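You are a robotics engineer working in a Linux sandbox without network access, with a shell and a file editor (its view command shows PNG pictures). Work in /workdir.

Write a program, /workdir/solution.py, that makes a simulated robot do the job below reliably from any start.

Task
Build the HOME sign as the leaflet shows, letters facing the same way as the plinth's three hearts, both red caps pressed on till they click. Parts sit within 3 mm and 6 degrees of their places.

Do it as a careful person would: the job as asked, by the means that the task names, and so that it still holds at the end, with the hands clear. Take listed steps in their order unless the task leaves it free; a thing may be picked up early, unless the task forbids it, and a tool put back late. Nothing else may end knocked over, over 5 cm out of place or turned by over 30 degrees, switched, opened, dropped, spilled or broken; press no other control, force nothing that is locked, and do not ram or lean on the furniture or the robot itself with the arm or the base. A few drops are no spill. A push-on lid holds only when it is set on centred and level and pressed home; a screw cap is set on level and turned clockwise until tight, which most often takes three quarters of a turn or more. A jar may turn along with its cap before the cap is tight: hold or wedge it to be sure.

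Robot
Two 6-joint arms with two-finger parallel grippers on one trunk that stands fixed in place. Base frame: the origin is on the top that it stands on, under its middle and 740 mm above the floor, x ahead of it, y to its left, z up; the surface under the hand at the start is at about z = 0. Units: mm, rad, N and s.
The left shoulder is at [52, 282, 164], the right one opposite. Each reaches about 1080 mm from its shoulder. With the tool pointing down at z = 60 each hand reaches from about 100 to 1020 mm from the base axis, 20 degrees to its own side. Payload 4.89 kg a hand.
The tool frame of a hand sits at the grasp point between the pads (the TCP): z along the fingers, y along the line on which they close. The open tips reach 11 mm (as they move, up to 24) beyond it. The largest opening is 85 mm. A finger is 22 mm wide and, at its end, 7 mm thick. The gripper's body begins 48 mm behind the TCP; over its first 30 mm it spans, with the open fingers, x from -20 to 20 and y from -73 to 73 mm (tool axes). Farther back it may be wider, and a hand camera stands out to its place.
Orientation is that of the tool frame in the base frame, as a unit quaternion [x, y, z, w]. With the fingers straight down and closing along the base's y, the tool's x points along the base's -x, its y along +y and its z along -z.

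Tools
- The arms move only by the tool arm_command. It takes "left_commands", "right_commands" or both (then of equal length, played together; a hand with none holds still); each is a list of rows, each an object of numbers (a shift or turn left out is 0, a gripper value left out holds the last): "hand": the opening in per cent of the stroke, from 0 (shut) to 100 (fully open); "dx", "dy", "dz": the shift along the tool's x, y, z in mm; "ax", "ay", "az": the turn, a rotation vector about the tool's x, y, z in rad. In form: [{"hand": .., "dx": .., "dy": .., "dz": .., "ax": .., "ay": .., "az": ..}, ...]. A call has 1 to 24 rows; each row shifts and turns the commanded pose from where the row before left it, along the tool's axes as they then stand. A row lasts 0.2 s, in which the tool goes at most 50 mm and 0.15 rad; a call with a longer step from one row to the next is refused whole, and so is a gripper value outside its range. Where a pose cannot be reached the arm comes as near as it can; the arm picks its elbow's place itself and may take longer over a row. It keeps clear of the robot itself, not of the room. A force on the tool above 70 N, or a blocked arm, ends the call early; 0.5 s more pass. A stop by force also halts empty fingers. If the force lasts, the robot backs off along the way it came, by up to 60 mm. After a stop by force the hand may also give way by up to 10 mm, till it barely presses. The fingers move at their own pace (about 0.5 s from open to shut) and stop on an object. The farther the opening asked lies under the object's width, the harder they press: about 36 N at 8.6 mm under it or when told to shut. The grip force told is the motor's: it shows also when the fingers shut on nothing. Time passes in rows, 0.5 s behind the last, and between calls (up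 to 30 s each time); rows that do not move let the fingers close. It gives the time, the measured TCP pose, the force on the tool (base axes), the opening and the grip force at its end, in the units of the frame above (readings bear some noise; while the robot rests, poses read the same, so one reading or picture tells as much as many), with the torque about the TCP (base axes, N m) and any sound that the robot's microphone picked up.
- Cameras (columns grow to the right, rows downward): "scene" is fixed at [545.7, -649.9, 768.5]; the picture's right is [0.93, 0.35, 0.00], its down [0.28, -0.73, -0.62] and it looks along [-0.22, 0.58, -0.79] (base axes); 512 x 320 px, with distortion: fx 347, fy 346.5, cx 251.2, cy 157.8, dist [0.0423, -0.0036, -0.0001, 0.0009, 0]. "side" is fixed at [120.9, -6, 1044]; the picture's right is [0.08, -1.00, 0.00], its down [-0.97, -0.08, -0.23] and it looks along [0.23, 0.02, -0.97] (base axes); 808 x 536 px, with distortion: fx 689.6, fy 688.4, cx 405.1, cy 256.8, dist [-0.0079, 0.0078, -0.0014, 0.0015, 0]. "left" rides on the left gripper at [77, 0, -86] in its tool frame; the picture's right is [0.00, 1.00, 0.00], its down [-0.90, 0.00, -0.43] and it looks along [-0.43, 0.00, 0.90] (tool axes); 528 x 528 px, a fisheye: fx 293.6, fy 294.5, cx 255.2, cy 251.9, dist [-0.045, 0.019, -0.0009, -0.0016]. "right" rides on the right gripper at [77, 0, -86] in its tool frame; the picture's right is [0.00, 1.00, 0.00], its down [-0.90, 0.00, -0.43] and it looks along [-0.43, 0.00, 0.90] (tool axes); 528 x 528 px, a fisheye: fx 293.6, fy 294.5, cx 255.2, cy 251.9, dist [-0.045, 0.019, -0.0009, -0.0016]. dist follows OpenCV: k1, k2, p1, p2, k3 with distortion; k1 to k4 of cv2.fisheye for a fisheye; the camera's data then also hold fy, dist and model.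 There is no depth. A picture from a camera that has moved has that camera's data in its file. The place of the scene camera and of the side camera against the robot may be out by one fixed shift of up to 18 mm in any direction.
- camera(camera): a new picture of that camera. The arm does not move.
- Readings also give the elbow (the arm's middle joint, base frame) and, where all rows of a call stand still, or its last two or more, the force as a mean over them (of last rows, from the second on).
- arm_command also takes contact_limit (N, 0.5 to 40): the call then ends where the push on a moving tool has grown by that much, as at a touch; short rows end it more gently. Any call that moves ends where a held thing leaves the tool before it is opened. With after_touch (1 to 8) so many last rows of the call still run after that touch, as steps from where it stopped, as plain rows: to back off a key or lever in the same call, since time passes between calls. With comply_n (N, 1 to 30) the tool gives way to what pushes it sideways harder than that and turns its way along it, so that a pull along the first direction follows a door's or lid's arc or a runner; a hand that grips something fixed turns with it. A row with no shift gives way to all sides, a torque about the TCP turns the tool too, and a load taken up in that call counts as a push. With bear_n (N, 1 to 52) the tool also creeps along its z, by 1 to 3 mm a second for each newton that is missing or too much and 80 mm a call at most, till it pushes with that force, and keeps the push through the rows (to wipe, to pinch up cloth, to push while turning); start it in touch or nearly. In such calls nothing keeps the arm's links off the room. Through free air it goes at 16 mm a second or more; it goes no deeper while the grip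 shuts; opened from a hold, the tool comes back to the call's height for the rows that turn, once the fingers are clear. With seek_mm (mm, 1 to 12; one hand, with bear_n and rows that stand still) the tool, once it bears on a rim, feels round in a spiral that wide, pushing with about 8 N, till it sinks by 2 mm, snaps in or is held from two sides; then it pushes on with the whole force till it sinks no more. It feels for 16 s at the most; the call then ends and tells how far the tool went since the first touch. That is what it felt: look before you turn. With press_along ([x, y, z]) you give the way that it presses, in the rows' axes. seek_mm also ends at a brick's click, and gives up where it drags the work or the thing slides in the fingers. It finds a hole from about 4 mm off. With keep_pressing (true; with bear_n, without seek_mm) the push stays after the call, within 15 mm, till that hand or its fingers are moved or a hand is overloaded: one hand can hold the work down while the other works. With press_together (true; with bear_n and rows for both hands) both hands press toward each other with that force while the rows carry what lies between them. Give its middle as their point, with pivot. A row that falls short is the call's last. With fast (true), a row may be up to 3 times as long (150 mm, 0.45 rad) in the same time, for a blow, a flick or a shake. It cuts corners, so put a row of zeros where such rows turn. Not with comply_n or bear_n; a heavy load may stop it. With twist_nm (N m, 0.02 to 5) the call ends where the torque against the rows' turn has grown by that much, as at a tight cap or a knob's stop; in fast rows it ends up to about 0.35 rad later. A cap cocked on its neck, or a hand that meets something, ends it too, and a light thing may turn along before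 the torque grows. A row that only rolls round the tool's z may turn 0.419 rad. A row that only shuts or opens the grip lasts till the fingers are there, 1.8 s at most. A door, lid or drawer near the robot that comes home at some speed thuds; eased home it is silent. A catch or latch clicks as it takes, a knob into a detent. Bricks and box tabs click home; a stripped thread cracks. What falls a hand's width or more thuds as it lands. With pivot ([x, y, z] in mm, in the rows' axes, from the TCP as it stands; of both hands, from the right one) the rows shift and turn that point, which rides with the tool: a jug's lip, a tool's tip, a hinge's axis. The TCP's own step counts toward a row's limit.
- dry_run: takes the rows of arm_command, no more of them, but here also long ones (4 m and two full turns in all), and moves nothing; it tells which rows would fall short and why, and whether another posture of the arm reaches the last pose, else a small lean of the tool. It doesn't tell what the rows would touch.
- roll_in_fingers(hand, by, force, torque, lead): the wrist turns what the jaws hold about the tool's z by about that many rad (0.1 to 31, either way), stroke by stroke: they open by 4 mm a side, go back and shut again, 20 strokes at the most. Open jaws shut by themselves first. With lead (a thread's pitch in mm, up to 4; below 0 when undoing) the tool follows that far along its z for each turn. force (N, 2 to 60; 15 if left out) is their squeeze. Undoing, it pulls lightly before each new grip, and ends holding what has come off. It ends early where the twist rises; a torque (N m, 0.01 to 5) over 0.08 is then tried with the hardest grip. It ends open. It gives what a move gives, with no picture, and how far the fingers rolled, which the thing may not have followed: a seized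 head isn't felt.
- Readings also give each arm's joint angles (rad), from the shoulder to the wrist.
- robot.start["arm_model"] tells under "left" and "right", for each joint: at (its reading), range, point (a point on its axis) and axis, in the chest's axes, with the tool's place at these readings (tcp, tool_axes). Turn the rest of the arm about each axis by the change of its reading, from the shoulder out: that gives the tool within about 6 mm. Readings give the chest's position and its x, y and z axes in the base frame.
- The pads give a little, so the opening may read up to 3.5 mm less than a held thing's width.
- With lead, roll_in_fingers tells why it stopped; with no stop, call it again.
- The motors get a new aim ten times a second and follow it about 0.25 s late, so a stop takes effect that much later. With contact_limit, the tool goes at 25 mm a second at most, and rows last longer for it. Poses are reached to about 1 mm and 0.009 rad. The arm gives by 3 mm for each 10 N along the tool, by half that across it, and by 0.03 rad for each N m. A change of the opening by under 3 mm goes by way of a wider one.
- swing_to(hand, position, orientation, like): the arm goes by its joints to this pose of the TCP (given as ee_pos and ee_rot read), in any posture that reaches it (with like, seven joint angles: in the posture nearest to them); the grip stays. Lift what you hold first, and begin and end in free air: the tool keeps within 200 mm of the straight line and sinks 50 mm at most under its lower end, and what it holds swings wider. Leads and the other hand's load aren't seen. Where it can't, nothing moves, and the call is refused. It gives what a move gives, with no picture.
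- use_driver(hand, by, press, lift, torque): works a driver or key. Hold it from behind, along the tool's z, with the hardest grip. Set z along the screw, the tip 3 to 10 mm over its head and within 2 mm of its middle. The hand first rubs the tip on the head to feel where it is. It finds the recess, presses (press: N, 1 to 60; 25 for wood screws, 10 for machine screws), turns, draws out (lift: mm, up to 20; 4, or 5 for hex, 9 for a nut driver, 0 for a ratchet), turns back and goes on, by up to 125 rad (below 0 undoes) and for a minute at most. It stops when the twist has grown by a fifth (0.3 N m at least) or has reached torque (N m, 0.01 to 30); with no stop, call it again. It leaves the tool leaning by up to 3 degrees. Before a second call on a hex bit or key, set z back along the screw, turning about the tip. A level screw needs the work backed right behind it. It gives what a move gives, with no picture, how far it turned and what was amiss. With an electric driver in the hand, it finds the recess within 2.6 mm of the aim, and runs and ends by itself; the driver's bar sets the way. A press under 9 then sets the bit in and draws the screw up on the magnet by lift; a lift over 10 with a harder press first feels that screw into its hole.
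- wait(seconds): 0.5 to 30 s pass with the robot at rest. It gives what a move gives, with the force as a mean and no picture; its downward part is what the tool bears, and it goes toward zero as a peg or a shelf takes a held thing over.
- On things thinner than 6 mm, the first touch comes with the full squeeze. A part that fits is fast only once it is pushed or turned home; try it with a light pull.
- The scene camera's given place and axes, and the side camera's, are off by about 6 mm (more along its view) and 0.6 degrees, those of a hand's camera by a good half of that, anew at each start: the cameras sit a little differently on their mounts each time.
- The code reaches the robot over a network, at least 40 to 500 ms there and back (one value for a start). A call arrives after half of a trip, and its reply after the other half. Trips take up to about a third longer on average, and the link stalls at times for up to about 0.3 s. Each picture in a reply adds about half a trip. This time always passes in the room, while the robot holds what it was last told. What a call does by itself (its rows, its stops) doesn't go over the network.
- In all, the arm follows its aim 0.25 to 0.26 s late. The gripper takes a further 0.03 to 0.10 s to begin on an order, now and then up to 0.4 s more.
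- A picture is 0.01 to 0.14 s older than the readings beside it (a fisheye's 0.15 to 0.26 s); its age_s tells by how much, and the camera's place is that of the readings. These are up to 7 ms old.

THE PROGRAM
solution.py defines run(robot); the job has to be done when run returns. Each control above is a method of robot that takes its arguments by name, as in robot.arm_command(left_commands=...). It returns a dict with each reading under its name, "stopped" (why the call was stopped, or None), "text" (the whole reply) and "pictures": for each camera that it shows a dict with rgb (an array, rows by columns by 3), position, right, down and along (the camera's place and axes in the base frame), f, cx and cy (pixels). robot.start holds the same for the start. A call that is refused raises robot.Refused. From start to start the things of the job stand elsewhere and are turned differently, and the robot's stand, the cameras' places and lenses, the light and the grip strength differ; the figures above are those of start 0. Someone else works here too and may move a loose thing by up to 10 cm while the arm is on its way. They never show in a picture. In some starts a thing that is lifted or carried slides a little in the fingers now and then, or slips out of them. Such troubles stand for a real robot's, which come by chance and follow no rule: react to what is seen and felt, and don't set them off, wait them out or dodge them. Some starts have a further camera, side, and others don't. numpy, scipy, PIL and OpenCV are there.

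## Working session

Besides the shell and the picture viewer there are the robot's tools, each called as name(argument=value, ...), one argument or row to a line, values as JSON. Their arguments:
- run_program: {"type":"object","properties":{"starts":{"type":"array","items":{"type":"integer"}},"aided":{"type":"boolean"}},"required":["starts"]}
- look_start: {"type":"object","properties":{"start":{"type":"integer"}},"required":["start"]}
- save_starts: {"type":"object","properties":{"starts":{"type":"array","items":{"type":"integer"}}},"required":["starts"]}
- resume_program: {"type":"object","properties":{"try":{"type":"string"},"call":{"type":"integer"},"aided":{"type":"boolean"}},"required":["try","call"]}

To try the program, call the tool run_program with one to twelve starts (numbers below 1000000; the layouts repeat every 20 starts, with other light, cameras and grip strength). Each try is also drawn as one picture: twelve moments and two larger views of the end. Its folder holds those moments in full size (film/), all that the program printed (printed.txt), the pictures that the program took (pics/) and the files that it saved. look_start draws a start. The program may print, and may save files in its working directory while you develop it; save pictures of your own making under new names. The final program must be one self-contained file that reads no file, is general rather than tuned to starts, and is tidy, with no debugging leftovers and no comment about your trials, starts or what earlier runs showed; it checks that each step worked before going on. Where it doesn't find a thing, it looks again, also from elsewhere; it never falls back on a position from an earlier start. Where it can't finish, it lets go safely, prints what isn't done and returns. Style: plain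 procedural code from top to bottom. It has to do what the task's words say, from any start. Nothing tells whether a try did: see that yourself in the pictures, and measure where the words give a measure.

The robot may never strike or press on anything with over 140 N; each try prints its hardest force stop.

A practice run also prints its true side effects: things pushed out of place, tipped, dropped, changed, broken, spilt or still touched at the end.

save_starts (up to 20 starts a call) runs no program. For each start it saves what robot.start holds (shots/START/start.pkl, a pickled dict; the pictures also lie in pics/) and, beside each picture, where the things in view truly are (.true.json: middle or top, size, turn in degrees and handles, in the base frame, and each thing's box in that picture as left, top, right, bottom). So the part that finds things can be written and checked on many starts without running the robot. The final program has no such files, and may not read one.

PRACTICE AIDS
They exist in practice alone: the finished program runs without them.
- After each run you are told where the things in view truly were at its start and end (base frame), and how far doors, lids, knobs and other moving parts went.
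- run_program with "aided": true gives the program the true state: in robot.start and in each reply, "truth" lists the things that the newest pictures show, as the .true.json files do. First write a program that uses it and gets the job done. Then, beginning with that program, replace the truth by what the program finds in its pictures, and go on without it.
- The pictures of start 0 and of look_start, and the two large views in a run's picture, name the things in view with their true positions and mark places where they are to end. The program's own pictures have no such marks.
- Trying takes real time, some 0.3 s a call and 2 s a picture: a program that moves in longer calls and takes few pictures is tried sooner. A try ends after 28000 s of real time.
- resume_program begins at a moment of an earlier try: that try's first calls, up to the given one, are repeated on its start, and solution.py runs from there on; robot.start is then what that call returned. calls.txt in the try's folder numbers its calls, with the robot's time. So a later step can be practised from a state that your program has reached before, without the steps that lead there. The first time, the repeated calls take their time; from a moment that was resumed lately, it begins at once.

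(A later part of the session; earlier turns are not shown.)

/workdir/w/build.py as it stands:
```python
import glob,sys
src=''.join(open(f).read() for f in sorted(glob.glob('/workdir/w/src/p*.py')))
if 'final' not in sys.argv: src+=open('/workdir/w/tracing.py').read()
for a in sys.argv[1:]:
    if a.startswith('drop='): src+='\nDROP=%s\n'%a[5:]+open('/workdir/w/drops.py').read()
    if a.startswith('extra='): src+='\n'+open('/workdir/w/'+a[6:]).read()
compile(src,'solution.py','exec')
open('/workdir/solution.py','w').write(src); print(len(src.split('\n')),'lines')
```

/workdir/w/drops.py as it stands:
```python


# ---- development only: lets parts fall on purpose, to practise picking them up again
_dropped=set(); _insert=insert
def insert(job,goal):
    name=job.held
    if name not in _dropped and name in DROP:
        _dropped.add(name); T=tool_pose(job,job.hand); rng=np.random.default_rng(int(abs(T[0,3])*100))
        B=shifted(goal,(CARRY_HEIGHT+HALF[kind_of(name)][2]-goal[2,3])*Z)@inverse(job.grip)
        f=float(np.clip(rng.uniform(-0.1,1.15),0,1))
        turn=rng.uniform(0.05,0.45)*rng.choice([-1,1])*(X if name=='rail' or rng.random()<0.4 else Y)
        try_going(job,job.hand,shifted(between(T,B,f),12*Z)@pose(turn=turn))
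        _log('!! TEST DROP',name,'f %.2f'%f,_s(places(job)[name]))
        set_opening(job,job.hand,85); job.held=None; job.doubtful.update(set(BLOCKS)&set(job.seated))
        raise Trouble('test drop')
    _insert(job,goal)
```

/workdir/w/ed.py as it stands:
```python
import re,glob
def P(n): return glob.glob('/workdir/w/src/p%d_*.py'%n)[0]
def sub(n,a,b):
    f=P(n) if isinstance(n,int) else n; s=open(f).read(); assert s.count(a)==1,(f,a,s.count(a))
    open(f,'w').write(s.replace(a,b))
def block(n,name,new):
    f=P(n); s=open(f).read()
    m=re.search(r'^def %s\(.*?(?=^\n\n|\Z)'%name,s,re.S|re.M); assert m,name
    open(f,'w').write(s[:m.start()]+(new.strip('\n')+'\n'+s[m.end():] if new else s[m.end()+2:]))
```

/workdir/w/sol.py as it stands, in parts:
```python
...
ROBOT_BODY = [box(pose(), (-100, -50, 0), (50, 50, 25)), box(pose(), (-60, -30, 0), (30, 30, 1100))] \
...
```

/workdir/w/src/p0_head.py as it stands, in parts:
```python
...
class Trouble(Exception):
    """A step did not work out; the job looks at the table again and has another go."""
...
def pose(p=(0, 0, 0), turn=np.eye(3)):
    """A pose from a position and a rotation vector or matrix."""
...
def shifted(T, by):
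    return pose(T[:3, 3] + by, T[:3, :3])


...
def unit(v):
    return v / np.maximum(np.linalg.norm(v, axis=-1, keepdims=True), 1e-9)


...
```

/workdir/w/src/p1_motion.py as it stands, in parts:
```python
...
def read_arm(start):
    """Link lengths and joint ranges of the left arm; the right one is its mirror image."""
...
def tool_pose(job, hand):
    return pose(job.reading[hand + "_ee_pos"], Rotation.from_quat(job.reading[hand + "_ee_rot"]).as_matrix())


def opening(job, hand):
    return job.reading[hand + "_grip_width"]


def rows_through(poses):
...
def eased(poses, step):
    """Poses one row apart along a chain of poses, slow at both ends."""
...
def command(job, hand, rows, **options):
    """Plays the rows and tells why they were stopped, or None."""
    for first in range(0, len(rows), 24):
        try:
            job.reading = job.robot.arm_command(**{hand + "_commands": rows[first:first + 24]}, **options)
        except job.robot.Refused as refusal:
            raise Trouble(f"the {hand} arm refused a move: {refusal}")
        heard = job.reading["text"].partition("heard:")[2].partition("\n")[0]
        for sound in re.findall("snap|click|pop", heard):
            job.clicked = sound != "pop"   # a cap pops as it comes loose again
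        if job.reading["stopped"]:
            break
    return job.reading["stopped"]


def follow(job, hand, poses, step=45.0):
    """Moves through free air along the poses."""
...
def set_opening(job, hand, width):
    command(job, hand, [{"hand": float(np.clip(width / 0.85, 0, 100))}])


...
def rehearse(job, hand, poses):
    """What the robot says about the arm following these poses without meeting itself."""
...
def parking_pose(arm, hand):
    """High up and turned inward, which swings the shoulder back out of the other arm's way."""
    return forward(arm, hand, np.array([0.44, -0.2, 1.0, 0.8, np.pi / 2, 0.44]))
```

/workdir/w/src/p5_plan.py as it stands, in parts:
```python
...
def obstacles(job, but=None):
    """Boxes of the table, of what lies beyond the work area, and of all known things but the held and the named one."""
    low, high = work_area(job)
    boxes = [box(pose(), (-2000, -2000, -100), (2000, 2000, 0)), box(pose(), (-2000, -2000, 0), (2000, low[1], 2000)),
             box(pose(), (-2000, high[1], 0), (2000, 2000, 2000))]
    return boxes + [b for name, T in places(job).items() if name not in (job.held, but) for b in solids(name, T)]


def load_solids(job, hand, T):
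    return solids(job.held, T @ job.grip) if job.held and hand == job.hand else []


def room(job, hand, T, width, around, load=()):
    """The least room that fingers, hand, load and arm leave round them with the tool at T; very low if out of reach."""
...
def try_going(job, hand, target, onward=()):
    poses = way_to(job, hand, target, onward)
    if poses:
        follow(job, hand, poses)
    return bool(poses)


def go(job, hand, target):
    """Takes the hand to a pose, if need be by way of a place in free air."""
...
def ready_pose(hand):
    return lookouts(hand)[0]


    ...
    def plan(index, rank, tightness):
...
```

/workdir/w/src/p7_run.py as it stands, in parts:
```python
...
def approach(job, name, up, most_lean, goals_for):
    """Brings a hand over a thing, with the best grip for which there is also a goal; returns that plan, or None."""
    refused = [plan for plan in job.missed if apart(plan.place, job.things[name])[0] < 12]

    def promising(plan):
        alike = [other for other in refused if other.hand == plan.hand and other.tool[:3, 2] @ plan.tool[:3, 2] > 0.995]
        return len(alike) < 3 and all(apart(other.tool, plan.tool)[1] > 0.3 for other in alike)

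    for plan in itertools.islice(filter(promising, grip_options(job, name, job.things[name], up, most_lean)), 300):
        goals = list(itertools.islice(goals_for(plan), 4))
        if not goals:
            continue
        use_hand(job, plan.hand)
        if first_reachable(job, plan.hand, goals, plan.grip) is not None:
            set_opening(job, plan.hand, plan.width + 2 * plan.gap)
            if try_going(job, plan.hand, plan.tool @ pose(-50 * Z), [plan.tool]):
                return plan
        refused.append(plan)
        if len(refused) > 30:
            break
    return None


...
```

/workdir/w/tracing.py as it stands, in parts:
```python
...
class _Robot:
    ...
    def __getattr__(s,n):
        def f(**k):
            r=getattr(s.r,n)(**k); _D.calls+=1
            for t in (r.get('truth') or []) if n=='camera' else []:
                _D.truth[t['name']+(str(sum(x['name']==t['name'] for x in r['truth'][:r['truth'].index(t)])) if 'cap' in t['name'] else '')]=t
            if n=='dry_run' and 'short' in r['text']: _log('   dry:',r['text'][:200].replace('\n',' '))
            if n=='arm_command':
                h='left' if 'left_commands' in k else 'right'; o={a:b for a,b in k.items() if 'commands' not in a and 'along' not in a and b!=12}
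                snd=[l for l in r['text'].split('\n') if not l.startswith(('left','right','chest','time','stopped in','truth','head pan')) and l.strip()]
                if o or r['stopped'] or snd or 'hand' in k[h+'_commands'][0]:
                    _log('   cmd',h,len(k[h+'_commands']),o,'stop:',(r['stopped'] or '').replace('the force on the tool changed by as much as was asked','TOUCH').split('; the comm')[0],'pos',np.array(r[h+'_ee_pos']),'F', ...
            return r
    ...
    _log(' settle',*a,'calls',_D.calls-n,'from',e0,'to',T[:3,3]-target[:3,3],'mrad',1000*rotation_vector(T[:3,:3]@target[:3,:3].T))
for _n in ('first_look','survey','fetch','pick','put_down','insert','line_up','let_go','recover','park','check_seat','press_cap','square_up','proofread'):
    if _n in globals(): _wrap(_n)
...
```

```bash
cd /workdir; n=$(grep -n "pick  first cap" runs/030_start213/log.txt | head -1 | cut -d: -f1); tail -n +$n runs/030_start213/log.txt | grep "> pick\|TROUBLE\|heard\|TEST\|dry:\|press_cap\|sits.*cap\|bear_n\|check_seat" | cut -c1-190 | sed 's/  */ /g'
```

```text
 > pick first cap plan(right T(185.6 -399.8 28.3|y-7.4 t32.0) w22 gap8 grip[ 4. 0. 18.54]) {'chances': 4} @339
 dry: right hand would fall short: row 7, 8, 9, 10, 11, 12 (row 7: the arm would meet the robot's body; short by 4.0 mm and 0.0 rad; no clear posture reaches the last pose from here; i
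 !! TROUBLE the right hand did not arrive: it fell short
 dry: right hand would fall short: row 5, 6, 7, 8, 9, 10, 11 (row 5: the arm would meet the robot's body; short by 14.0 mm and 0.0 rad; no clear posture reaches the last pose from here; 
 dry: right hand would fall short: row 5, 6 (row 5: the arm would meet the robot's body; short by 11.0 mm and 0.0 rad; another posture of the arm reaches the last pose)
 !! TROUBLE the right hand did not arrive: it fell short
 dry: right hand would fall short: row 2, 3, 4, 5, 6 (row 2: the arm would meet the robot's body; short by 38.0 mm and 0.0 rad; another posture of the arm reaches the last pose)
 dry: right hand would fall short: row 2, 3, 4, 5 (row 2: the arm would meet the robot's body; short by 38.0 mm and 0.0 rad; another posture of the arm reaches the last pose)
 dry: right hand would fall short: row 2, 3, 4, 5, 6, 7, 8, 9, 10 (row 2: the arm would meet the robot's body; short by 38.0 mm and 0.0 rad; another posture of the arm reaches the last pos
 dry: right hand would fall short: row 2, 3, 4, 5, 6, 7 (row 2: the arm would meet the robot's body; short by 38.0 mm and 0.0 rad; another posture of the arm reaches the last pose)
 dry: right hand would fall short: row 2, 3, 4, 5, 6, 7, 8, 9, 10, 11, 12, 13, 14, 15, 16, 17, 18, 19, 20, 21, 22, 23, 24 (row 2: the arm would meet the robot's body; short by 38.0 mm and 
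 dry: right hand would fall short: row 2, 3, 4, 5, 6, 7, 8, 9, 10, 11, 12, 13, 14, 15, 16, 17, 18, 19, 20, 21, 22, 23, 24 (row 2: the arm would meet the robot's body; short by 38.0 mm and 
 dry: right hand would fall short: row 2, 3, 4, 5, 6, 7, 8, 9, 10, 11, 12, 13, 14, 15, 16, 17, 18, 19, 20, 21, 22, 23, 24 (row 2: the arm would meet the robot's body; short by 38.0 mm and 
 dry: right hand would fall short: row 2, 3, 4, 5, 6, 7, 8, 9, 10, 11, 12, 13, 14, 15, 16, 17, 18, 19, 20, 21, 22, 23, 24 (row 2: the arm would meet the robot's body; short by 38.0 mm and 
 dry: right hand would fall short: row 2, 3, 4, 5, 6 (row 2: the arm would meet the robot's body; short by 38.0 mm and 0.0 rad; another posture of the arm reaches the last pose)
 dry: right hand would fall short: row 2, 3, 4, 5 (row 2: the arm would meet the robot's body; short by 38.0 mm and 0.0 rad; another posture of the arm reaches the last pose)
 dry: right hand would fall short: row 2, 3, 4, 5, 6, 7, 8, 9 (row 2: the arm would meet the robot's body; short by 38.0 mm and 0.0 rad; another posture of the arm reaches the last pose)
 dry: right hand would fall short: row 2, 3, 4, 5, 6, 7 (row 2: the arm would meet the robot's body; short by 38.0 mm and 0.0 rad; another posture of the arm reaches the last pose)
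 dry: right hand would fall short: row 2, 3, 4, 5, 6, 7, 8, 9, 10, 11, 12, 13, 14, 15, 16, 17, 18, 19, 20, 21, 22, 23, 24 (row 2: the arm would meet the robot's body; short by 38.0 mm and 
 dry: right hand would fall short: row 2, 3, 4, 5, 6, 7, 8, 9, 10 (row 2: the arm would meet the robot's body; short by 38.0 mm and 0.0 rad; another posture of the arm reaches the last pos
 dry: right hand would fall short: row 2, 3, 4, 5, 6, 7, 8, 9, 10, 11, 12, 13, 14, 15, 16, 17, 18, 19, 20, 21, 22, 23, 24 (row 2: the arm would meet the robot's body; short by 38.0 mm and 
 dry: right hand would fall short: row 2, 3, 4, 5, 6, 7, 8, 9, 10, 11, 12, 13, 14, 15, 16, 17, 18, 19, 20, 21, 22, 23, 24 (row 2: the arm would meet the robot's body; short by 38.0 mm and 
 dry: right hand would fall short: row 3, 4, 5, 6, 7, 8 (row 3: the arm would meet the robot's body; short by 18.0 mm and 0.0 rad; another posture of the arm reaches the last pose)
 dry: right hand would fall short: row 3, 4, 5 (row 3: the arm would meet the robot's body; short by 18.0 mm and 0.0 rad; another posture of the arm reaches the last pose)
 dry: right hand would fall short: row 3, 4, 5, 6, 7, 8, 9, 10, 11 (row 3: the arm would meet the robot's body; short by 63.0 mm and 0.0 rad; another posture of the arm reaches the last po
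 dry: right hand would fall short: row 3, 4, 5, 6, 7 (row 3: the arm would meet the robot's body; short by 63.0 mm and 0.0 rad; another posture of the arm reaches the last pose)
 dry: right hand would fall short: row 3, 4 (row 3: the arm would meet the robot's body; short by 18.0 mm and 0.0 rad; another posture of the arm reaches the last pose)
 dry: right hand would fall short: row 3, 4 (row 3: the arm would meet the robot's body; short by 18.0 mm and 0.0 rad; another posture of the arm reaches the last pose)
 dry: right hand would fall short: row 3, 4, 5, 6, 7, 8, 9 (row 3: the arm would meet the robot's body; short by 18.0 mm and 0.0 rad; another posture of the arm reaches the last pose)
 dry: right hand would fall short: row 3, 4, 5, 6, 7 (row 3: the arm would meet the robot's body; short by 18.0 mm and 0.0 rad; another posture of the arm reaches the last pose)
 dry: right hand would fall short: row 3, 4 (row 3: the arm would meet the robot's body; short by 18.0 mm and 0.0 rad; another posture of the arm reaches the last pose)
 dry: right hand would fall short: row 3, 4 (row 3: the arm would meet the robot's body; short by 18.0 mm and 0.0 rad; another posture of the arm reaches the last pose)
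 dry: right hand would fall short: row 3, 4, 5, 6, 7, 8, 9 (row 3: the arm would meet the robot's body; short by 17.0 mm and 0.0 rad; another posture of the arm reaches the last pose)
 dry: right hand would fall short: row 3, 4, 5, 6, 7 (row 3: the arm would meet the robot's body; short by 17.0 mm and 0.0 rad; another posture of the arm reaches the last pose)
 dry: right hand would fall short: row 2, 3, 4, 5, 6, 7, 8, 9, 10, 11, 12, 13, 14, 15, 16, 17, 18, 19, 20, 21, 22, 23, 24 (row 2: the arm would meet the robot's body; short by 38.0 mm an
 dry: right hand would fall short: row 2, 3, 4, 5, 6, 7, 8, 9, 10, 11, 12, 13, 14, 15, 16, 17, 18, 19, 20, 21, 22, 23, 24 (row 2: the arm would meet the robot's body; short by 38.0 mm an
 dry: right hand would fall short: row 2, 3, 4, 5, 6, 7, 8, 9, 10, 11, 12, 13, 14, 15, 16, 17, 18, 19, 20, 21, 22, 23, 24 (row 2: the arm would meet the robot's body; short by 38.0 mm an
 dry: right hand would fall short: row 2, 3, 4, 5, 6, 7, 8, 9, 10, 11, 12, 13, 14, 15, 16, 17, 18, 19, 20, 21, 22, 23, 24 (row 2: the arm would meet the robot's body; short by 38.0 mm an
 dry: right hand would fall short: row 2, 3, 4, 5, 6, 7, 8, 9, 10, 11, 12, 13, 14, 15, 16, 17, 18, 19, 20, 21, 22, 23, 24 (row 2: the arm would meet the robot's body; short by 38.0 mm an
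 dry: right hand would fall short: row 2, 3, 4, 5, 6, 7, 8, 9, 10, 11, 12, 13, 14, 15, 16, 17, 18, 19, 20, 21, 22, 23, 24 (row 2: the arm would meet the robot's body; short by 38.0 mm an
 dry: right hand would fall short: row 2, 3, 4, 5, 6, 7, 8, 9, 10, 11, 12, 13, 14, 15, 16, 17, 18, 19, 20, 21, 22, 23, 24 (row 2: the arm would meet the robot's body; short by 38.0 mm an
 dry: right hand would fall short: row 2, 3, 4, 5, 6, 7, 8, 9, 10, 11, 12, 13, 14, 15, 16, 17, 18, 19, 20, 21, 22, 23, 24 (row 2: the arm would meet the robot's body; short by 38.0 mm an
 dry: right hand would fall short: row 3, 4, 5, 6, 7, 8 (row 3: the arm would meet the robot's body; short by 18.0 mm and 0.0 rad; another posture of the arm reaches the last pose)
 dry: right hand would fall short: row 3, 4, 5 (row 3: the arm would meet the robot's body; short by 18.0 mm and 0.0 rad; another posture of the arm reaches the last pose)
 dry: right hand would fall short: row 3, 4, 5, 6, 7, 8, 9, 10, 11 (row 3: the arm would meet the robot's body; short by 63.0 mm and 0.0 rad; another posture of the arm reaches the last 
 dry: right hand would fall short: row 3, 4, 5, 6, 7 (row 3: the arm would meet the robot's body; short by 63.0 mm and 0.0 rad; another posture of the arm reaches the last pose)
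 dry: right hand would fall short: row 3, 4 (row 3: the arm would meet the robot's body; short by 18.0 mm and 0.0 rad; another posture of the arm reaches the last pose)
 dry: right hand would fall short: row 3, 4 (row 3: the arm would meet the robot's body; short by 18.0 mm and 0.0 rad; another posture of the arm reaches the last pose)
 dry: right hand would fall short: row 3, 4, 5, 6, 7, 8, 9 (row 3: the arm would meet the robot's body; short by 18.0 mm and 0.0 rad; another posture of the arm reaches the last pose)
 dry: right hand would fall short: row 3, 4, 5, 6, 7 (row 3: the arm would meet the robot's body; short by 18.0 mm and 0.0 rad; another posture of the arm reaches the last pose)
 dry: right hand would fall short: row 3, 4 (row 3: the arm would meet the robot's body; short by 18.0 mm and 0.0 rad; another posture of the arm reaches the last pose)
 dry: right hand would fall short: row 3, 4 (row 3: the arm would meet the robot's body; short by 18.0 mm and 0.0 rad; another posture of the arm reaches the last pose)
 dry: right hand would fall short: row 3, 4, 5, 6, 7, 8, 9 (row 3: the arm would meet the robot's body; short by 17.0 mm and 0.0 rad; another posture of the arm reaches the last pose)
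 dry: right hand would fall short: row 3, 4, 5, 6, 7 (row 3: the arm would meet the robot's body; short by 17.0 mm and 0.0 rad; another posture of the arm reaches the last pose)
 dry: right hand would fall short: row 2, 3, 4, 5, 6, 7, 8, 9, 10, 11, 12, 13, 14, 15, 16, 17, 18, 19, 20, 21, 22, 23, 24 (row 2: the arm would meet the robot's body; short by 38.0 mm an
 dry: right hand would fall short: row 2, 3, 4, 5, 6, 7, 8, 9, 10, 11, 12, 13, 14, 15, 16, 17, 18, 19, 20, 21, 22, 23, 24 (row 2: the arm would meet the robot's body; short by 38.0 mm an
 dry: right hand would fall short: row 2, 3, 4, 5, 6, 7, 8, 9, 10, 11, 12, 13, 14, 15, 16, 17, 18, 19, 20, 21, 22, 23, 24 (row 2: the arm would meet the robot's body; short by 38.0 mm an
 dry: right hand would fall short: row 2, 3, 4, 5, 6, 7, 8, 9, 10, 11, 12, 13, 14, 15, 16, 17, 18, 19, 20, 21, 22, 23, 24 (row 2: the arm would meet the robot's body; short by 38.0 mm an
 dry: right hand would fall short: row 2, 3, 4, 5, 6, 7, 8, 9, 10, 11, 12, 13, 14, 15, 16, 17, 18, 19, 20, 21, 22, 23, 24 (row 2: the arm would meet the robot's body; short by 38.0 mm an
 dry: right hand would fall short: row 2, 3, 4, 5, 6, 7, 8, 9, 10, 11, 12, 13, 14, 15, 16, 17, 18, 19, 20, 21, 22, 23, 24 (row 2: the arm would meet the robot's body; short by 38.0 mm an
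 dry: right hand would fall short: row 2, 3, 4, 5, 6, 7, 8, 9, 10, 11, 12, 13, 14, 15, 16, 17, 18, 19, 20, 21, 22, 23, 24 (row 2: the arm would meet the robot's body; short by 38.0 mm an
 dry: right hand would fall short: row 2, 3, 4, 5, 6, 7, 8, 9, 10, 11, 12, 13, 14, 15, 16, 17, 18, 19, 20, 21, 22, 23, 24 (row 2: the arm would meet the robot's body; short by 38.0 mm an
 dry: right hand would fall short: row 3, 4, 5, 6, 7, 8 (row 3: the arm would meet the robot's body; short by 18.0 mm and 0.0 rad; another posture of the arm reaches the last pose)
 dry: right hand would fall short: row 3, 4, 5 (row 3: the arm would meet the robot's body; short by 18.0 mm and 0.0 rad; another posture of the arm reaches the last pose)
 dry: right hand would fall short: row 3, 4, 5, 6, 7, 8, 9, 10, 11 (row 3: the arm would meet the robot's body; short by 63.0 mm and 0.0 rad; another posture of the arm reaches the last 
 dry: right hand would fall short: row 3, 4, 5, 6, 7 (row 3: the arm would meet the robot's body; short by 63.0 mm and 0.0 rad; another posture of the arm reaches the last pose)
 !! TROUBLE there is no free spot for the first cap
 dry: right hand would fall short: row 5, 6, 7, 8, 9, 10, 11 (row 5: the arm would meet the robot's body; short by 14.0 mm and 0.0 rad; no clear posture reaches the last pose from here; 
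 dry: right hand would fall short: row 5, 6 (row 5: the arm would meet the robot's body; short by 13.0 mm and 0.0 rad; another posture of the arm reaches the last pose)
 !! TROUBLE the right hand did not arrive: it fell short
 dry: right hand would fall short: row 3, 4, 5, 6, 7, 8 (row 3: the arm would meet the robot's body; short by 20.0 mm and 0.0 rad; another posture of the arm reaches the last pose)
 dry: right hand would fall short: row 3, 4, 5 (row 3: the arm would meet the robot's body; short by 20.0 mm and 0.0 rad; another posture of the arm reaches the last pose)
 dry: right hand would fall short: row 3, 4, 5, 6, 7, 8, 9, 10, 11 (row 3: the arm would meet the robot's body; short by 65.0 mm and 0.0 rad; another posture of the arm reaches the last po
 dry: right hand would fall short: row 3, 4, 5, 6, 7 (row 3: the arm would meet the robot's body; short by 65.0 mm and 0.0 rad; another posture of the arm reaches the last pose)
 dry: right hand would fall short: row 3, 4, 5, 6, 7, 8 (row 3: the arm would meet the robot's body; short by 20.0 mm and 0.0 rad; another posture of the arm reaches the last pose)
 dry: right hand would fall short: row 3, 4, 5 (row 3: the arm would meet the robot's body; short by 20.0 mm and 0.0 rad; another posture of the arm reaches the last pose)
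 dry: right hand would fall short: row 3, 4, 5, 6, 7, 8, 9, 10, 11 (row 3: the arm would meet the robot's body; short by 65.0 mm and 0.0 rad; another posture of the arm reaches the last po
 dry: right hand would fall short: row 3, 4, 5, 6, 7 (row 3: the arm would meet the robot's body; short by 65.0 mm and 0.0 rad; another posture of the arm reaches the last pose)
 dry: right hand would fall short: row 3, 4, 5, 6, 7, 8 (row 3: the arm would meet the robot's body; short by 20.0 mm and 0.0 rad; another posture of the arm reaches the last pose)
 dry: right hand would fall short: row 3, 4, 5, 6, 7, 8 (row 3: the arm would meet the robot's body; short by 20.0 mm and 0.0 rad; another posture of the arm reaches the last pose)
 dry: right hand would fall short: row 3, 4, 5, 6, 7, 8, 9, 10 (row 3: the arm would meet the robot's body; short by 66.0 mm and 0.0 rad; another posture of the arm reaches the last pose)
 dry: right hand would fall short: row 3, 4, 5, 6, 7, 8, 9, 10 (row 3: the arm would meet the robot's body; short by 66.0 mm and 0.0 rad; another posture of the arm reaches the last pose)
 dry: right hand would fall short: row 3, 4 (row 3: the arm would meet the robot's body; short by 20.0 mm and 0.0 rad; another posture of the arm reaches the last pose)
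 dry: right hand would fall short: row 3, 4 (row 3: the arm would meet the robot's body; short by 22.0 mm and 0.0 rad; another posture of the arm reaches the last pose)
 dry: right hand would fall short: row 3, 4, 5 (row 3: the arm would meet the robot's body; short by 20.0 mm and 0.0 rad; another posture of the arm reaches the last pose)
 dry: right hand would fall short: row 3, 4, 5 (row 3: the arm would meet the robot's body; short by 22.0 mm and 0.0 rad; another posture of the arm reaches the last pose)
 dry: right hand would fall short: row 2, 3, 4, 5, 6, 7, 8, 9, 10, 11 (row 2: the arm would meet the robot's body; short by 21.0 mm and 0.0 rad; another posture of the arm reaches the last
< truncated lines 88-101 >
...f the arm reaches the last pose)
 dry: right hand would fall short: row 3, 4, 5 (row 3: the arm would meet the robot's body; short by 20.0 mm and 0.0 rad; another posture of the arm reaches the last pose)
 dry: right hand would fall short: row 2, 3, 4, 5, 6 (row 2: the arm would meet the robot's body; short by 21.0 mm and 0.0 rad; another posture of the arm reaches the last pose)
 dry: right hand would fall short: row 2, 3, 4, 5, 6 (row 2: the arm would meet the robot's body; short by 21.0 mm and 0.0 rad; another posture of the arm reaches the last pose)
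 dry: right hand would fall short: row 2, 3, 4, 5, 6, 7, 8 (row 2: the arm would meet the robot's body; short by 21.0 mm and 0.0 rad; another posture of the arm reaches the last pose)
 dry: right hand would fall short: row 2, 3, 4, 5, 6, 7, 8 (row 2: the arm would meet the robot's body; short by 21.0 mm and 0.0 rad; another posture of the arm reaches the last pose)
 dry: right hand would fall short: row 3, 4, 5, 6, 7, 8, 9, 10, 11, 12, 13, 14, 15, 16, 17, 18, 19, 20, 21, 22, 23, 24 (row 3: the arm would meet the robot's body; short by 20.0 mm and 0.0
 dry: right hand would fall short: row 3, 4, 5, 6, 7 (row 3: the arm would meet the robot's body; short by 20.0 mm and 0.0 rad; another posture of the arm reaches the last pose)
 dry: right hand would fall short: row 3, 4, 5, 6, 7, 8, 9, 10, 11, 12, 13, 14, 15, 16, 17, 18, 19, 20, 21, 22, 23, 24 (row 3: the arm would meet the robot's body; short by 66.0 mm and 0.0
 dry: right hand would fall short: row 3, 4, 5, 6, 7, 8, 9, 10 (row 3: the arm would meet the robot's body; short by 66.0 mm and 0.0 rad; another posture of the arm reaches the last pose)
 dry: right hand would fall short: row 3, 4 (row 3: the arm would meet the robot's body; short by 20.0 mm and 0.0 rad; another posture of the arm reaches the last pose)
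 dry: right hand would fall short: row 3, 4 (row 3: the arm would meet the robot's body; short by 20.0 mm and 0.0 rad; another posture of the arm reaches the last pose)
 dry: right hand would fall short: row 3, 4, 5, 6 (row 3: the arm would meet the robot's body; short by 66.0 mm and 0.0 rad; another posture of the arm reaches the last pose)
 dry: right hand would fall short: row 3, 4, 5, 6 (row 3: the arm would meet the robot's body; short by 66.0 mm and 0.0 rad; another posture of the arm reaches the last pose)
!! TROUBLE the right hand has no free way to [ 345. -150. 300.]
 dry: right hand would fall short: row 2, 3, 4, 5, 6 (row 2: the arm would meet the robot's body; short by 21.0 mm and 0.0 rad; another posture of the arm reaches the last pose)
 dry: right hand would fall short: row 2, 3, 4, 5 (row 2: the arm would meet the robot's body; short by 21.0 mm and 0.0 rad; another posture of the arm reaches the last pose)
 dry: right hand would fall short: row 2, 3, 4, 5, 6, 7, 8, 9 (row 2: the arm would meet the robot's body; short by 21.0 mm and 0.0 rad; another posture of the arm reaches the last pose)
 dry: right hand would fall short: row 2, 3, 4, 5, 6, 7 (row 2: the arm would meet the robot's body; short by 21.0 mm and 0.0 rad; another posture of the arm reaches the last pose)
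 dry: right hand would fall short: row 2, 3, 4, 5, 6, 7, 8, 9, 10, 11, 12, 13, 14, 15, 16, 17, 18, 19, 20, 21, 22, 23, 24 (row 2: the arm would meet the robot's body; short by 21.0 mm and 
 dry: right hand would fall short: row 2, 3, 4, 5, 6, 7, 8, 9, 10, 11, 12, 13, 14, 15, 16, 17, 18, 19, 20, 21, 22, 23, 24 (row 2: the arm would meet the robot's body; short by 21.0 mm and 
 dry: right hand would fall short: row 2, 3, 4, 5, 6, 7, 8, 9, 10, 11, 12, 13, 14, 15, 16, 17, 18, 19, 20, 21, 22, 23, 24 (row 2: the arm would meet the robot's body; short by 21.0 mm and 
 dry: right hand would fall short: row 2, 3, 4, 5, 6, 7, 8, 9, 10, 11, 12, 13, 14, 15, 16, 17, 18, 19, 20, 21, 22, 23, 24 (row 2: the arm would meet the robot's body; short by 21.0 mm and 
 dry: right hand would fall short: row 2, 3, 4, 5, 6 (row 2: the arm would meet the robot's body; short by 21.0 mm and 0.0 rad; another posture of the arm reaches the last pose)
 dry: right hand would fall short: row 2, 3, 4, 5 (row 2: the arm would meet the robot's body; short by 21.0 mm and 0.0 rad; another posture of the arm reaches the last pose)
 dry: right hand would fall short: row 2, 3, 4, 5, 6, 7, 8, 9 (row 2: the arm would meet the robot's body; short by 21.0 mm and 0.0 rad; another posture of the arm reaches the last pose)
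 dry: right hand would fall short: row 2, 3, 4, 5, 6, 7 (row 2: the arm would meet the robot's body; short by 21.0 mm and 0.0 rad; another posture of the arm reaches the last pose)
 dry: right hand would fall short: row 2, 3, 4, 5, 6, 7, 8, 9, 10, 11, 12, 13, 14, 15, 16, 17, 18, 19, 20, 21, 22, 23, 24 (row 2: the arm would meet the robot's body; short by 21.0 mm and 
 dry: right hand would fall short: row 2, 3, 4, 5, 6, 7, 8, 9, 10 (row 2: the arm would meet the robot's body; short by 21.0 mm and 0.0 rad; another posture of the arm reaches the last pos
 dry: right hand would fall short: row 2, 3, 4, 5, 6, 7, 8, 9, 10, 11, 12, 13, 14, 15, 16, 17, 18, 19, 20, 21, 22, 23, 24 (row 2: the arm would meet the robot's body; short by 21.0 mm and 
 dry: right hand would fall short: row 2, 3, 4, 5, 6, 7, 8, 9, 10, 11, 12, 13, 14, 15, 16, 17, 18, 19, 20, 21, 22, 23, 24 (row 2: the arm would meet the robot's body; short by 21.0 mm and 
 dry: right hand would fall short: row 3, 4, 5, 6, 7, 8 (row 3: the arm would meet the robot's body; short by 20.0 mm and 0.0 rad; another posture of the arm reaches the last pose)
 dry: right hand would fall short: row 3, 4, 5 (row 3: the arm would meet the robot's body; short by 20.0 mm and 0.0 rad; another posture of the arm reaches the last pose)
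 dry: right hand would fall short: row 3, 4, 5, 6, 7, 8, 9, 10, 11 (row 3: the arm would meet the robot's body; short by 65.0 mm and 0.0 rad; another posture of the arm reaches the last po
 dry: right hand would fall short: row 3, 4, 5, 6, 7 (row 3: the arm would meet the robot's body; short by 65.0 mm and 0.0 rad; another posture of the arm reaches the last pose)
 dry: right hand would fall short: row 3, 4 (row 3: the arm would meet the robot's body; short by 22.0 mm and 0.0 rad; another posture of the arm reaches the last pose)
 dry: right hand would fall short: row 3, 4 (row 3: the arm would meet the robot's body; short by 22.0 mm and 0.0 rad; another posture of the arm reaches the last pose)
 dry: right hand would fall short: row 3, 4, 5, 6, 7, 8, 9 (row 3: the arm would meet the robot's body; short by 20.0 mm and 0.0 rad; another posture of the arm reaches the last pose)
 dry: right hand would fall short: row 3, 4, 5, 6, 7 (row 3: the arm would meet the robot's body; short by 20.0 mm and 0.0 rad; another posture of the arm reaches the last pose)
 dry: right hand would fall short: row 3, 4 (row 3: the arm would meet the robot's body; short by 22.0 mm and 0.0 rad; another posture of the arm reaches the last pose)
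 dry: right hand would fall short: row 3, 4 (row 3: the arm would meet the robot's body; short by 22.0 mm and 0.0 rad; another posture of the arm reaches the last pose)
 dry: right hand would fall short: row 3, 4, 5, 6, 7, 8, 9 (row 3: the arm would meet the robot's body; short by 20.0 mm and 0.0 rad; another posture of the arm reaches the last pose)
 dry: right hand would fall short: row 3, 4, 5, 6, 7 (row 3: the arm would meet the robot's body; short by 20.0 mm and 0.0 rad; another posture of the arm reaches the last pose)
 dry: right hand would fall short: row 2, 3, 4, 5, 6, 7, 8, 9, 10, 11, 12, 13, 14, 15, 16, 17, 18, 19, 20, 21, 22, 23, 24 (row 2: the arm would meet the robot's body; short by 21.0 mm an
 dry: right hand would fall short: row 2, 3, 4, 5, 6, 7, 8, 9, 10, 11, 12, 13, 14, 15, 16, 17, 18, 19, 20, 21, 22, 23, 24 (row 2: the arm would meet the robot's body; short by 21.0 mm an
 dry: right hand would fall short: row 2, 3, 4, 5, 6, 7, 8, 9, 10, 11, 12, 13, 14, 15, 16, 17, 18, 19, 20, 21, 22, 23, 24 (row 2: the arm would meet the robot's body; short by 21.0 mm an
 dry: right hand would fall short: row 2, 3, 4, 5, 6, 7, 8, 9, 10, 11, 12, 13, 14, 15, 16, 17, 18, 19, 20, 21, 22, 23, 24 (row 2: the arm would meet the robot's body; short by 21.0 mm an
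 dry: right hand would fall short: row 2, 3, 4, 5, 6, 7, 8, 9, 10, 11, 12, 13, 14, 15, 16, 17, 18, 19, 20, 21, 22, 23, 24 (row 2: the arm would meet the robot's body; short by 21.0 mm an
 dry: right hand would fall short: row 2, 3, 4, 5, 6, 7, 8, 9, 10, 11, 12, 13, 14, 15, 16, 17, 18, 19, 20, 21, 22, 23, 24 (row 2: the arm would meet the robot's body; short by 21.0 mm an
 dry: right hand would fall short: row 2, 3, 4, 5, 6, 7, 8, 9, 10, 11, 12, 13, 14, 15, 16, 17, 18, 19, 20, 21, 22, 23, 24 (row 2: the arm would meet the robot's body; short by 21.0 mm an
 dry: right hand would fall short: row 2, 3, 4, 5, 6, 7, 8, 9, 10, 11, 12, 13, 14, 15, 16, 17, 18, 19, 20, 21, 22, 23, 24 (row 2: the arm would meet the robot's body; short by 21.0 mm an
 dry: right hand would fall short: row 3, 4, 5, 6, 7, 8 (row 3: the arm would meet the robot's body; short by 20.0 mm and 0.0 rad; another posture of the arm reaches the last pose)
 dry: right hand would fall short: row 3, 4, 5 (row 3: the arm would meet the robot's body; short by 20.0 mm and 0.0 rad; another posture of the arm reaches the last pose)
 dry: right hand would fall short: row 3, 4, 5, 6, 7, 8, 9, 10, 11 (row 3: the arm would meet the robot's body; short by 65.0 mm and 0.0 rad; another posture of the arm reaches the last 
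 dry: right hand would fall short: row 3, 4, 5, 6, 7 (row 3: the arm would meet the robot's body; short by 65.0 mm and 0.0 rad; another posture of the arm reaches the last pose)
 dry: right hand would fall short: row 3, 4 (row 3: the arm would meet the robot's body; short by 22.0 mm and 0.0 rad; another posture of the arm reaches the last pose)
 dry: right hand would fall short: row 3, 4 (row 3: the arm would meet the robot's body; short by 22.0 mm and 0.0 rad; another posture of the arm reaches the last pose)
 dry: right hand would fall short: row 3, 4, 5, 6, 7, 8, 9 (row 3: the arm would meet the robot's body; short by 20.0 mm and 0.0 rad; another posture of the arm reaches the last pose)
 dry: right hand would fall short: row 3, 4, 5, 6, 7 (row 3: the arm would meet the robot's body; short by 20.0 mm and 0.0 rad; another posture of the arm reaches the last pose)
 dry: right hand would fall short: row 3, 4 (row 3: the arm would meet the robot's body; short by 22.0 mm and 0.0 rad; another posture of the arm reaches the last pose)
 dry: right hand would fall short: row 3, 4 (row 3: the arm would meet the robot's body; short by 22.0 mm and 0.0 rad; another posture of the arm reaches the last pose)
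 dry: right hand would fall short: row 3, 4, 5, 6, 7, 8, 9 (row 3: the arm would meet the robot's body; short by 20.0 mm and 0.0 rad; another posture of the arm reaches the last pose)
 dry: right hand would fall short: row 3, 4, 5, 6, 7 (row 3: the arm would meet the robot's body; short by 20.0 mm and 0.0 rad; another posture of the arm reaches the last pose)
 dry: right hand would fall short: row 2, 3, 4, 5, 6, 7, 8, 9, 10, 11, 12, 13, 14, 15, 16, 17, 18, 19, 20, 21, 22, 23, 24 (row 2: the arm would meet the robot's body; short by 21.0 mm an
 dry: right hand would fall short: row 2, 3, 4, 5, 6, 7, 8, 9, 10, 11, 12, 13, 14, 15, 16, 17, 18, 19, 20, 21, 22, 23, 24 (row 2: the arm would meet the robot's body; short by 21.0 mm an
 dry: right hand would fall short: row 2, 3, 4, 5, 6, 7, 8, 9, 10, 11, 12, 13, 14, 15, 16, 17, 18, 19, 20, 21, 22, 23, 24 (row 2: the arm would meet the robot's body; short by 21.0 mm an
 dry: right hand would fall short: row 2, 3, 4, 5, 6, 7, 8, 9, 10, 11, 12, 13, 14, 15, 16, 17, 18, 19, 20, 21, 22, 23, 24 (row 2: the arm would meet the robot's body; short by 21.0 mm an
 dry: right hand would fall short: row 2, 3, 4, 5, 6, 7, 8, 9, 10, 11, 12, 13, 14, 15, 16, 17, 18, 19, 20, 21, 22, 23, 24 (row 2: the arm would meet the robot's body; short by 21.0 mm an
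 dry: right hand would fall short: row 2, 3, 4, 5, 6, 7, 8, 9, 10, 11, 12, 13, 14, 15, 16, 17, 18, 19, 20, 21, 22, 23, 24 (row 2: the arm would meet the robot's body; short by 21.0 mm an
 dry: right hand would fall short: row 2, 3, 4, 5, 6, 7, 8, 9, 10, 11, 12, 13, 14, 15, 16, 17, 18, 19, 20, 21, 22, 23, 24 (row 2: the arm would meet the robot's body; short by 21.0 mm an
 dry: right hand would fall short: row 2, 3, 4, 5, 6, 7, 8, 9, 10, 11, 12, 13, 14, 15, 16, 17, 18, 19, 20, 21, 22, 23, 24 (row 2: the arm would meet the robot's body; short by 21.0 mm an
 dry: right hand would fall short: row 3, 4, 5, 6, 7, 8 (row 3: the arm would meet the robot's body; short by 20.0 mm and 0.0 rad; another posture of the arm reaches the last pose)
 dry: right hand would fall short: row 3, 4, 5 (row 3: the arm would meet the robot's body; short by 20.0 mm and 0.0 rad; another posture of the arm reaches the last pose)
 dry: right hand would fall short: row 3, 4, 5, 6, 7, 8, 9, 10, 11 (row 3: the arm would meet the robot's body; short by 65.0 mm and 0.0 rad; another posture of the arm reaches the last 
 dry: right hand would fall short: row 3, 4, 5, 6, 7 (row 3: the arm would meet the robot's body; short by 65.0 mm and 0.0 rad; another posture of the arm reaches the last pose)
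 !! TROUBLE there is no free spot for the first cap
 dry: right hand would fall short: row 4, 5, 6, 7, 8, 9, 10, 11 (row 4: the arm would meet the robot's body; short by 4.0 mm and 0.0 rad; no clear posture reaches the last pose from here
 dry: right hand would fall short: row 5, 6 (row 5: the arm would meet the robot's body; short by 13.0 mm and 0.0 rad; another posture of the arm reaches the last pose)
 dry: right hand would fall short: row 4 (row 4: the arm would meet the robot's body; short by 3.0 mm and 0.0 rad; another posture of the arm reaches the last pose)
 cmd right 8 {'bear_n': 11} stop: pos [ 438.5 -168.4 118.5] F [-3.2 -1.4 10.3] w 22.0 t 732.6 heard: snap
 !! TEST POP
 > pick second cap plan(right T(209.5 -133.7 26.6|y62.4 t0.0) w22 gap8 grip[ 0. -0. 16.24]) {'chances': 4} @569
 cmd right 8 {'bear_n': 11} stop: pos [306.9 -97.5 115.4] F [-5. 0.4 11.2] w 21.0 t 788.4 heard: snap
 !! TEST POP
 cmd right 2 {'contact_limit': 25} stop: pos [307. -97.7 118.9] F [1.2 0.1 0.6] w 21.0 t 789.6 heard: pop
 > check_seat second cap @594
 sits second cap True [0.09 0.09 0.02] deg [-0. -0. 0.08] {'shown': 0.62, 'edges': 1.0, 'colour': 1.0, 'hole': 0.0}
> press_cap second cap @613
 > check_seat second cap @615
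 sits second cap True [ 0.08 0.09 -0.05] deg [ 0. -0. 0.09] {'shown': 0.6, 'edges': 1.0, 'colour': 1.0, 'hole': 0.0}
 cmd right 4 {'contact_limit': 6} stop: stopped in row 4 (right hand): TOUCH pos [308.2 -97.3 135.4] F [0.6 0.1 0.4] w 0.0 t 833.6 heard: snap
```

```bash
cd /workdir; cat > w/ask.py <<'EOF'

def run(robot):
    np.set_printoptions(suppress=True, precision=0, linewidth=200)
    job = SimpleNamespace(robot=robot, reading=robot.start, arm=read_arm(robot.start), hand="right", clicked=False,
                          things={}, seated={}, held=None, missed=[])
    follow(job, "left", [ready_pose("left")]); follow(job, "left", [parking_pose(job.arm, "left")])
    follow(job, "right", [ready_pose("right")]); set_opening(job, "right", 22)
    job.things = {"leaflet": pose((541, -105, 0)), "second tray": pose((359, -393, 8), np.radians(-92) * Z)}
    G = pose((185.6, -399.8, 45), np.radians(172.6) * Z) @ pose(turn=(np.pi - np.radians(32)) * Y)
    print(G[:3, 2] * 100, G[:3, 0] * 100)
    back = G @ pose(-50 * Z)
    go(job, "right", back)
    for bend, slope, step in ((45, 0.5, 25), (45, 0.5, 15), (15, 0.5, 15), (15, 1, 15), (120, 0, 15)):
        follow(job, "right", [G], 15)
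        start = tool_pose(job, "right")
        poses = [start, shifted(start, bend * Z), shifted(start, 120 * Z + slope * (120 - bend) * X)]
        dry = rehearse(job, "right", eased(poses, 15)).partition("(row")[2][:60]
        stopped = command(job, "right", rows_through(eased(poses, step)) + [{"dx": 0.0}])
        print(bend, slope, step, "dry", dry or "ok", "| end", tool_pose(job, "right")[:3, 3] - start[:3, 3], stopped,
              [l[:150] for l in job.reading["text"].split("\n") if "short" in l or "meet" in l])
        here = tool_pose(job, "right")
        follow(job, "right", [shifted(here, 60 * X), shifted(back, 60 * X), back], 15)
EOF
python3 w/build.py final extra=ask.py
```

```text
1755 lines
```

run_program(
  starts=[193],
  aided=true,
)

```text
start 193: the program ran to its end; ended at 59 s after 27 calls; force stops 0; side effects: none; picture: runs/031_start193/film.png
truly, at the start (base frame, mm): sign plinth middle [376.0, -133.0, 50.0], turned 153.0 degrees; black letter block middle [455.0, 245.0, 27.0], turned 174.0 degrees; white letter block middle [383.0, 226.0, 27.0], turned 90.0 degrees; blue letter block middle [257.0, 112.0, 27.0], turned -19.0 degrees; purple letter block middle [286.0, 224.0, 27.0], turned 169.0 degrees; sign rail middle [411.0, -365.0, 18.0], turned -143.0 degrees; red dowel cap middle [209.0, -134.0, 10.0], turned 136.0 degrees; red dowel cap middle [179.0, -399.0, 10.0], turned 7.0 degrees; sign leaflet middle [638.0, -105.0, 133.0], turned -90.0 degrees; rail tray middle [359.0, -393.0, 8.0], turned -92.0 degrees; letter tray middle [339.0, 235.0, 8.0], turned -78.0 degrees
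truly, at the end (base frame, mm): sign plinth middle [376.0, -133.0, 50.0], turned 153.0 degrees; black letter block middle [455.0, 245.0, 27.0], turned 174.0 degrees; white letter block middle [383.0, 226.0, 27.0], turned 90.0 degrees; blue letter block middle [257.0, 112.0, 27.0], turned -19.0 degrees; purple letter block middle [286.0, 224.0, 27.0], turned 169.0 degrees; sign rail middle [411.0, -365.0, 18.0], turned -143.0 degrees; red dowel cap middle [209.0, -134.0, 10.0], turned 136.0 degrees; red dowel cap middle [179.0, -399.0, 10.0], turned 7.0 degrees; rail tray middle [359.0, -393.0, 8.0], turned -92.0 degrees
[-53.   7. -85.] [ 84. -11. -53.]
45 0.5 25 dry ok | end [ 39.   0. 119.] None []
45 0.5 15 dry  3: the arm would meet the robot's body; short by 9.0 mm and | end [-0.  0.  1.] None ["right hand out of reach, approached as far as the arm can: row 1 (row 1: the arm would meet the robot's body; short by 4.0 mm and 0.0 rad)"]
15 0.5 15 dry ok | end [ 52.  -2. 120.] None []
15 1 15 dry  2: the arm would meet the robot's body; short by 3.0 mm and | end [0. 0. 1.] None ["right hand out of reach, approached as far as the arm can: row 1 (row 1: the arm would meet the robot's body; short by 4.0 mm and 0.0 rad)"]
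120 0 15 dry  7: the arm would meet the robot's body; short by 11.0 mm an | end [-0. -0. 19.] None ["right hand out of reach, approached as far as the arm can: row 3 (row 3: the arm would meet the robot's body; short by 8.0 mm and 0.0 rad)"]
```

```bash
cd /workdir/w; cat > e.py <<'EOF'
from ed import *
block(5,'lift','''
def outward(T):
    """The level direction that leads away from the nearest part of the robot's body."""
    return unit(min(((T[:3, 3] - part[:3, 3]) * (1, 1, 0) for part, _ in ROBOT_BODY), key=np.linalg.norm))


def lift(job, hand, height, step=15.0):
    """Raises the hand by so much; where the arm would meet the robot itself, it goes on at a slant."""
    top, around = tool_pose(job, hand)[2, 3] + height, obstacles(job)
    for slope in (0, 0, 0.5, 1, 1.5):
        start = tool_pose(job, hand)
        poses = eased([start, shifted(start, (top - start[2, 3]) * (Z + slope * outward(start)))], step)
        rooms = (room(job, hand, T, opening(job, hand), around, load_solids(job, hand, T)) for T in poses[1:])
        if slope and min(rooms) < 0:
            continue
        if command(job, hand, rows_through(poses) + [{"dx": 0.0}]):
            raise Trouble(f"the {hand} hand was stopped: {job.reading['stopped']}")
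        if tool_pose(job, hand)[2, 3] > top - 12:
            return
    raise Trouble(f"the {hand} hand has no way up")
''')
sub(1,'''        if job.reading["stopped"]:
            break''','''        if job.reading["stopped"] or "out of reach" in job.reading["text"]:
            break''')
sub(7,'''            if try_going(job, plan.hand, plan.tool @ pose(-50 * Z), [plan.tool]):
''','''            nearer = shifted(plan.tool, -4 * outward(plan.tool))   # the arm should not be at its very limit
            if try_going(job, plan.hand, plan.tool @ pose(-50 * Z), [nearer, shifted(nearer, 25 * Z)]):
''')
sub('/workdir/w/tracing.py',"r['text'][:200].replace('\\n',' '))","r['text'].partition('(row')[2][:60])")
sub('/workdir/w/tracing.py',"'recover','park',","'recover','lift','park',")
EOF
python3 e.py; cd ..; python3 w/build.py; cat > w/brief.sh <<'EOF'
#!/bin/bash
# brief.sh RUN_startN [from-pattern] : short view of a dev log
f=/workdir/runs/$1/log.txt; n=$(grep -n "${2:-first_look}" $f | head -1 | cut -d: -f1)
echo "== $1  dry-short: $(grep -c 'dry:' $f)  $(tail -1 $f)"
tail -n +$n $f | grep "> pick\|TROUBLE\|heard: pop\|TEST\|out of reach" | sed 's/  */ /g; s/; the commanded.*//' | cut -c1-150 | uniq -c | head -${3:-25}
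EOF
chmod +x w/brief.sh
```

```text
1831 lines
```

run_program(
  starts=[213,223,217],
  aided=true,
)

```text
start 213: the program ran to its end; ended at 770 s after 442 calls; force stops 0; side effects: none; picture: runs/032_start213/film.png
truly, at the start (base frame, mm): sign plinth middle [376.0, -133.0, 50.0], turned 153.0 degrees; black letter block middle [455.0, 245.0, 27.0], turned 174.0 degrees; white letter block middle [383.0, 226.0, 27.0], turned 90.0 degrees; blue letter block middle [257.0, 112.0, 27.0], turned -19.0 degrees; purple letter block middle [286.0, 224.0, 27.0], turned 169.0 degrees; sign rail middle [411.0, -365.0, 18.0], turned -143.0 degrees; red dowel cap middle [209.0, -134.0, 10.0], turned 136.0 degrees; red dowel cap middle [179.0, -399.0, 10.0], turned 7.0 degrees; sign leaflet middle [638.0, -105.0, 133.0], turned -90.0 degrees; letter tray middle [339.0, 235.0, 8.0], turned -78.0 degrees; rail tray middle [359.0, -393.0, 8.0], turned -92.0 degrees
truly, at the end (base frame, mm): sign plinth middle [376.0, -133.0, 50.0], turned 153.0 degrees; black letter block middle [446.0, -168.0, 56.0], turned 153.0 degrees; white letter block middle [400.0, -145.0, 56.0], turned 153.0 degrees; blue letter block middle [353.0, -122.0, 56.0], turned 153.0 degrees; purple letter block middle [306.0, -98.0, 56.0], turned 153.0 degrees; sign rail middle [377.0, -133.0, 84.0], turned 153.0 degrees; red dowel cap middle [307.0, -98.0, 101.0], turned 141.0 degrees; red dowel cap middle [446.0, -168.0, 101.0], turned 1.0 degrees; sign leaflet middle [638.0, -105.0, 133.0], turned -90.0 degrees; rail tray middle [359.0, -393.0, 8.0], turned -92.0 degrees
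solution.py:112: RuntimeWarning: invalid value encountered in arccos
  elbow = np.arccos(bend)
the sign is built

start 223: the program ran to its end; ended at 792 s after 483 calls; force stops 0; side effects: none; picture: runs/032_start223/film.png
truly, at the start (base frame, mm): sign plinth middle [224.0, -92.0, 50.0], turned -4.0 degrees; black letter block middle [470.0, 63.0, 27.0], turned -71.0 degrees; white letter block middle [383.0, 244.0, 27.0], turned 27.0 degrees; blue letter block middle [402.0, 148.0, 27.0], turned 98.0 degrees; purple letter block middle [280.0, 84.0, 27.0], turned -73.0 degrees; sign rail middle [327.0, -370.0, 18.0], turned 162.0 degrees; red dowel cap middle [315.0, -198.0, 10.0], turned -85.0 degrees; red dowel cap middle [202.0, -519.0, 15.0], turned -133.0 degrees; sign leaflet middle [645.0, -125.0, 133.0], turned -90.0 degrees; rail tray middle [349.0, -426.0, 8.0], turned -95.0 degrees; letter tray middle [357.0, 167.0, 8.0], turned -90.0 degrees
truly, at the end (base frame, mm): sign plinth middle [224.0, -92.0, 50.0], turned -4.0 degrees; black letter block middle [146.0, -85.0, 56.0], turned -4.0 degrees; white letter block middle [198.0, -89.0, 56.0], turned -5.0 degrees; blue letter block middle [250.0, -93.0, 56.0], turned -4.0 degrees; purple letter block middle [302.0, -98.0, 56.0], turned -4.0 degrees; sign rail middle [224.0, -91.0, 84.0], turned 176.0 degrees; red dowel cap middle [146.0, -86.0, 100.0], turned -91.0 degrees; red dowel cap middle [302.0, -98.0, 102.0], turned -135.0 degrees; sign leaflet middle [645.0, -125.0, 133.0], turned -90.0 degrees; rail tray middle [349.0, -426.0, 8.0], turned -95.0 degrees; letter tray middle [357.0, 167.0, 8.0], turned -90.0 degrees
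the sign is built

start 217: the program ran to its end; ended at 781 s after 523 calls; force stops 0; side effects: none; picture: runs/032_start217/film.png
truly, at the start (base frame, mm): sign plinth middle [243.0, -173.0, 50.0], turned -180.0 degrees; black letter block middle [336.0, 166.0, 27.0], turned -63.0 degrees; white letter block middle [447.0, -222.0, 22.0], turned -72.0 degrees; blue letter block middle [211.0, 184.0, 27.0], turned -28.0 degrees; purple letter block middle [416.0, 209.0, 27.0], turned -18.0 degrees; sign rail middle [378.0, -529.0, 16.0], turned 151.0 degrees; red dowel cap middle [431.0, -157.0, 10.0], turned -116.0 degrees; red dowel cap middle [159.0, -286.0, 10.0], turned -31.0 degrees; sign leaflet middle [646.0, -170.0, 133.0], turned -89.0 degrees; rail tray middle [344.0, -493.0, 8.0], turned -100.0 degrees; letter tray middle [331.0, 122.0, 8.0], turned -80.0 degrees
truly, at the end (base frame, mm): sign plinth middle [243.0, -173.0, 50.0], turned -180.0 degrees; black letter block middle [321.0, -173.0, 56.0], turned -180.0 degrees; white letter block middle [269.0, -173.0, 56.0], turned -180.0 degrees; blue letter block middle [218.0, -172.0, 56.0], turned 180.0 degrees; purple letter block middle [166.0, -173.0, 56.0], turned -180.0 degrees; sign rail middle [244.0, -173.0, 84.0], turned -180.0 degrees; red dowel cap middle [322.0, -172.0, 102.0], turned 43.0 degrees; red dowel cap middle [165.0, -173.0, 101.0], turned -22.0 degrees; letter tray middle [331.0, 122.0, 8.0], turned -80.0 degrees
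the sign is built
```

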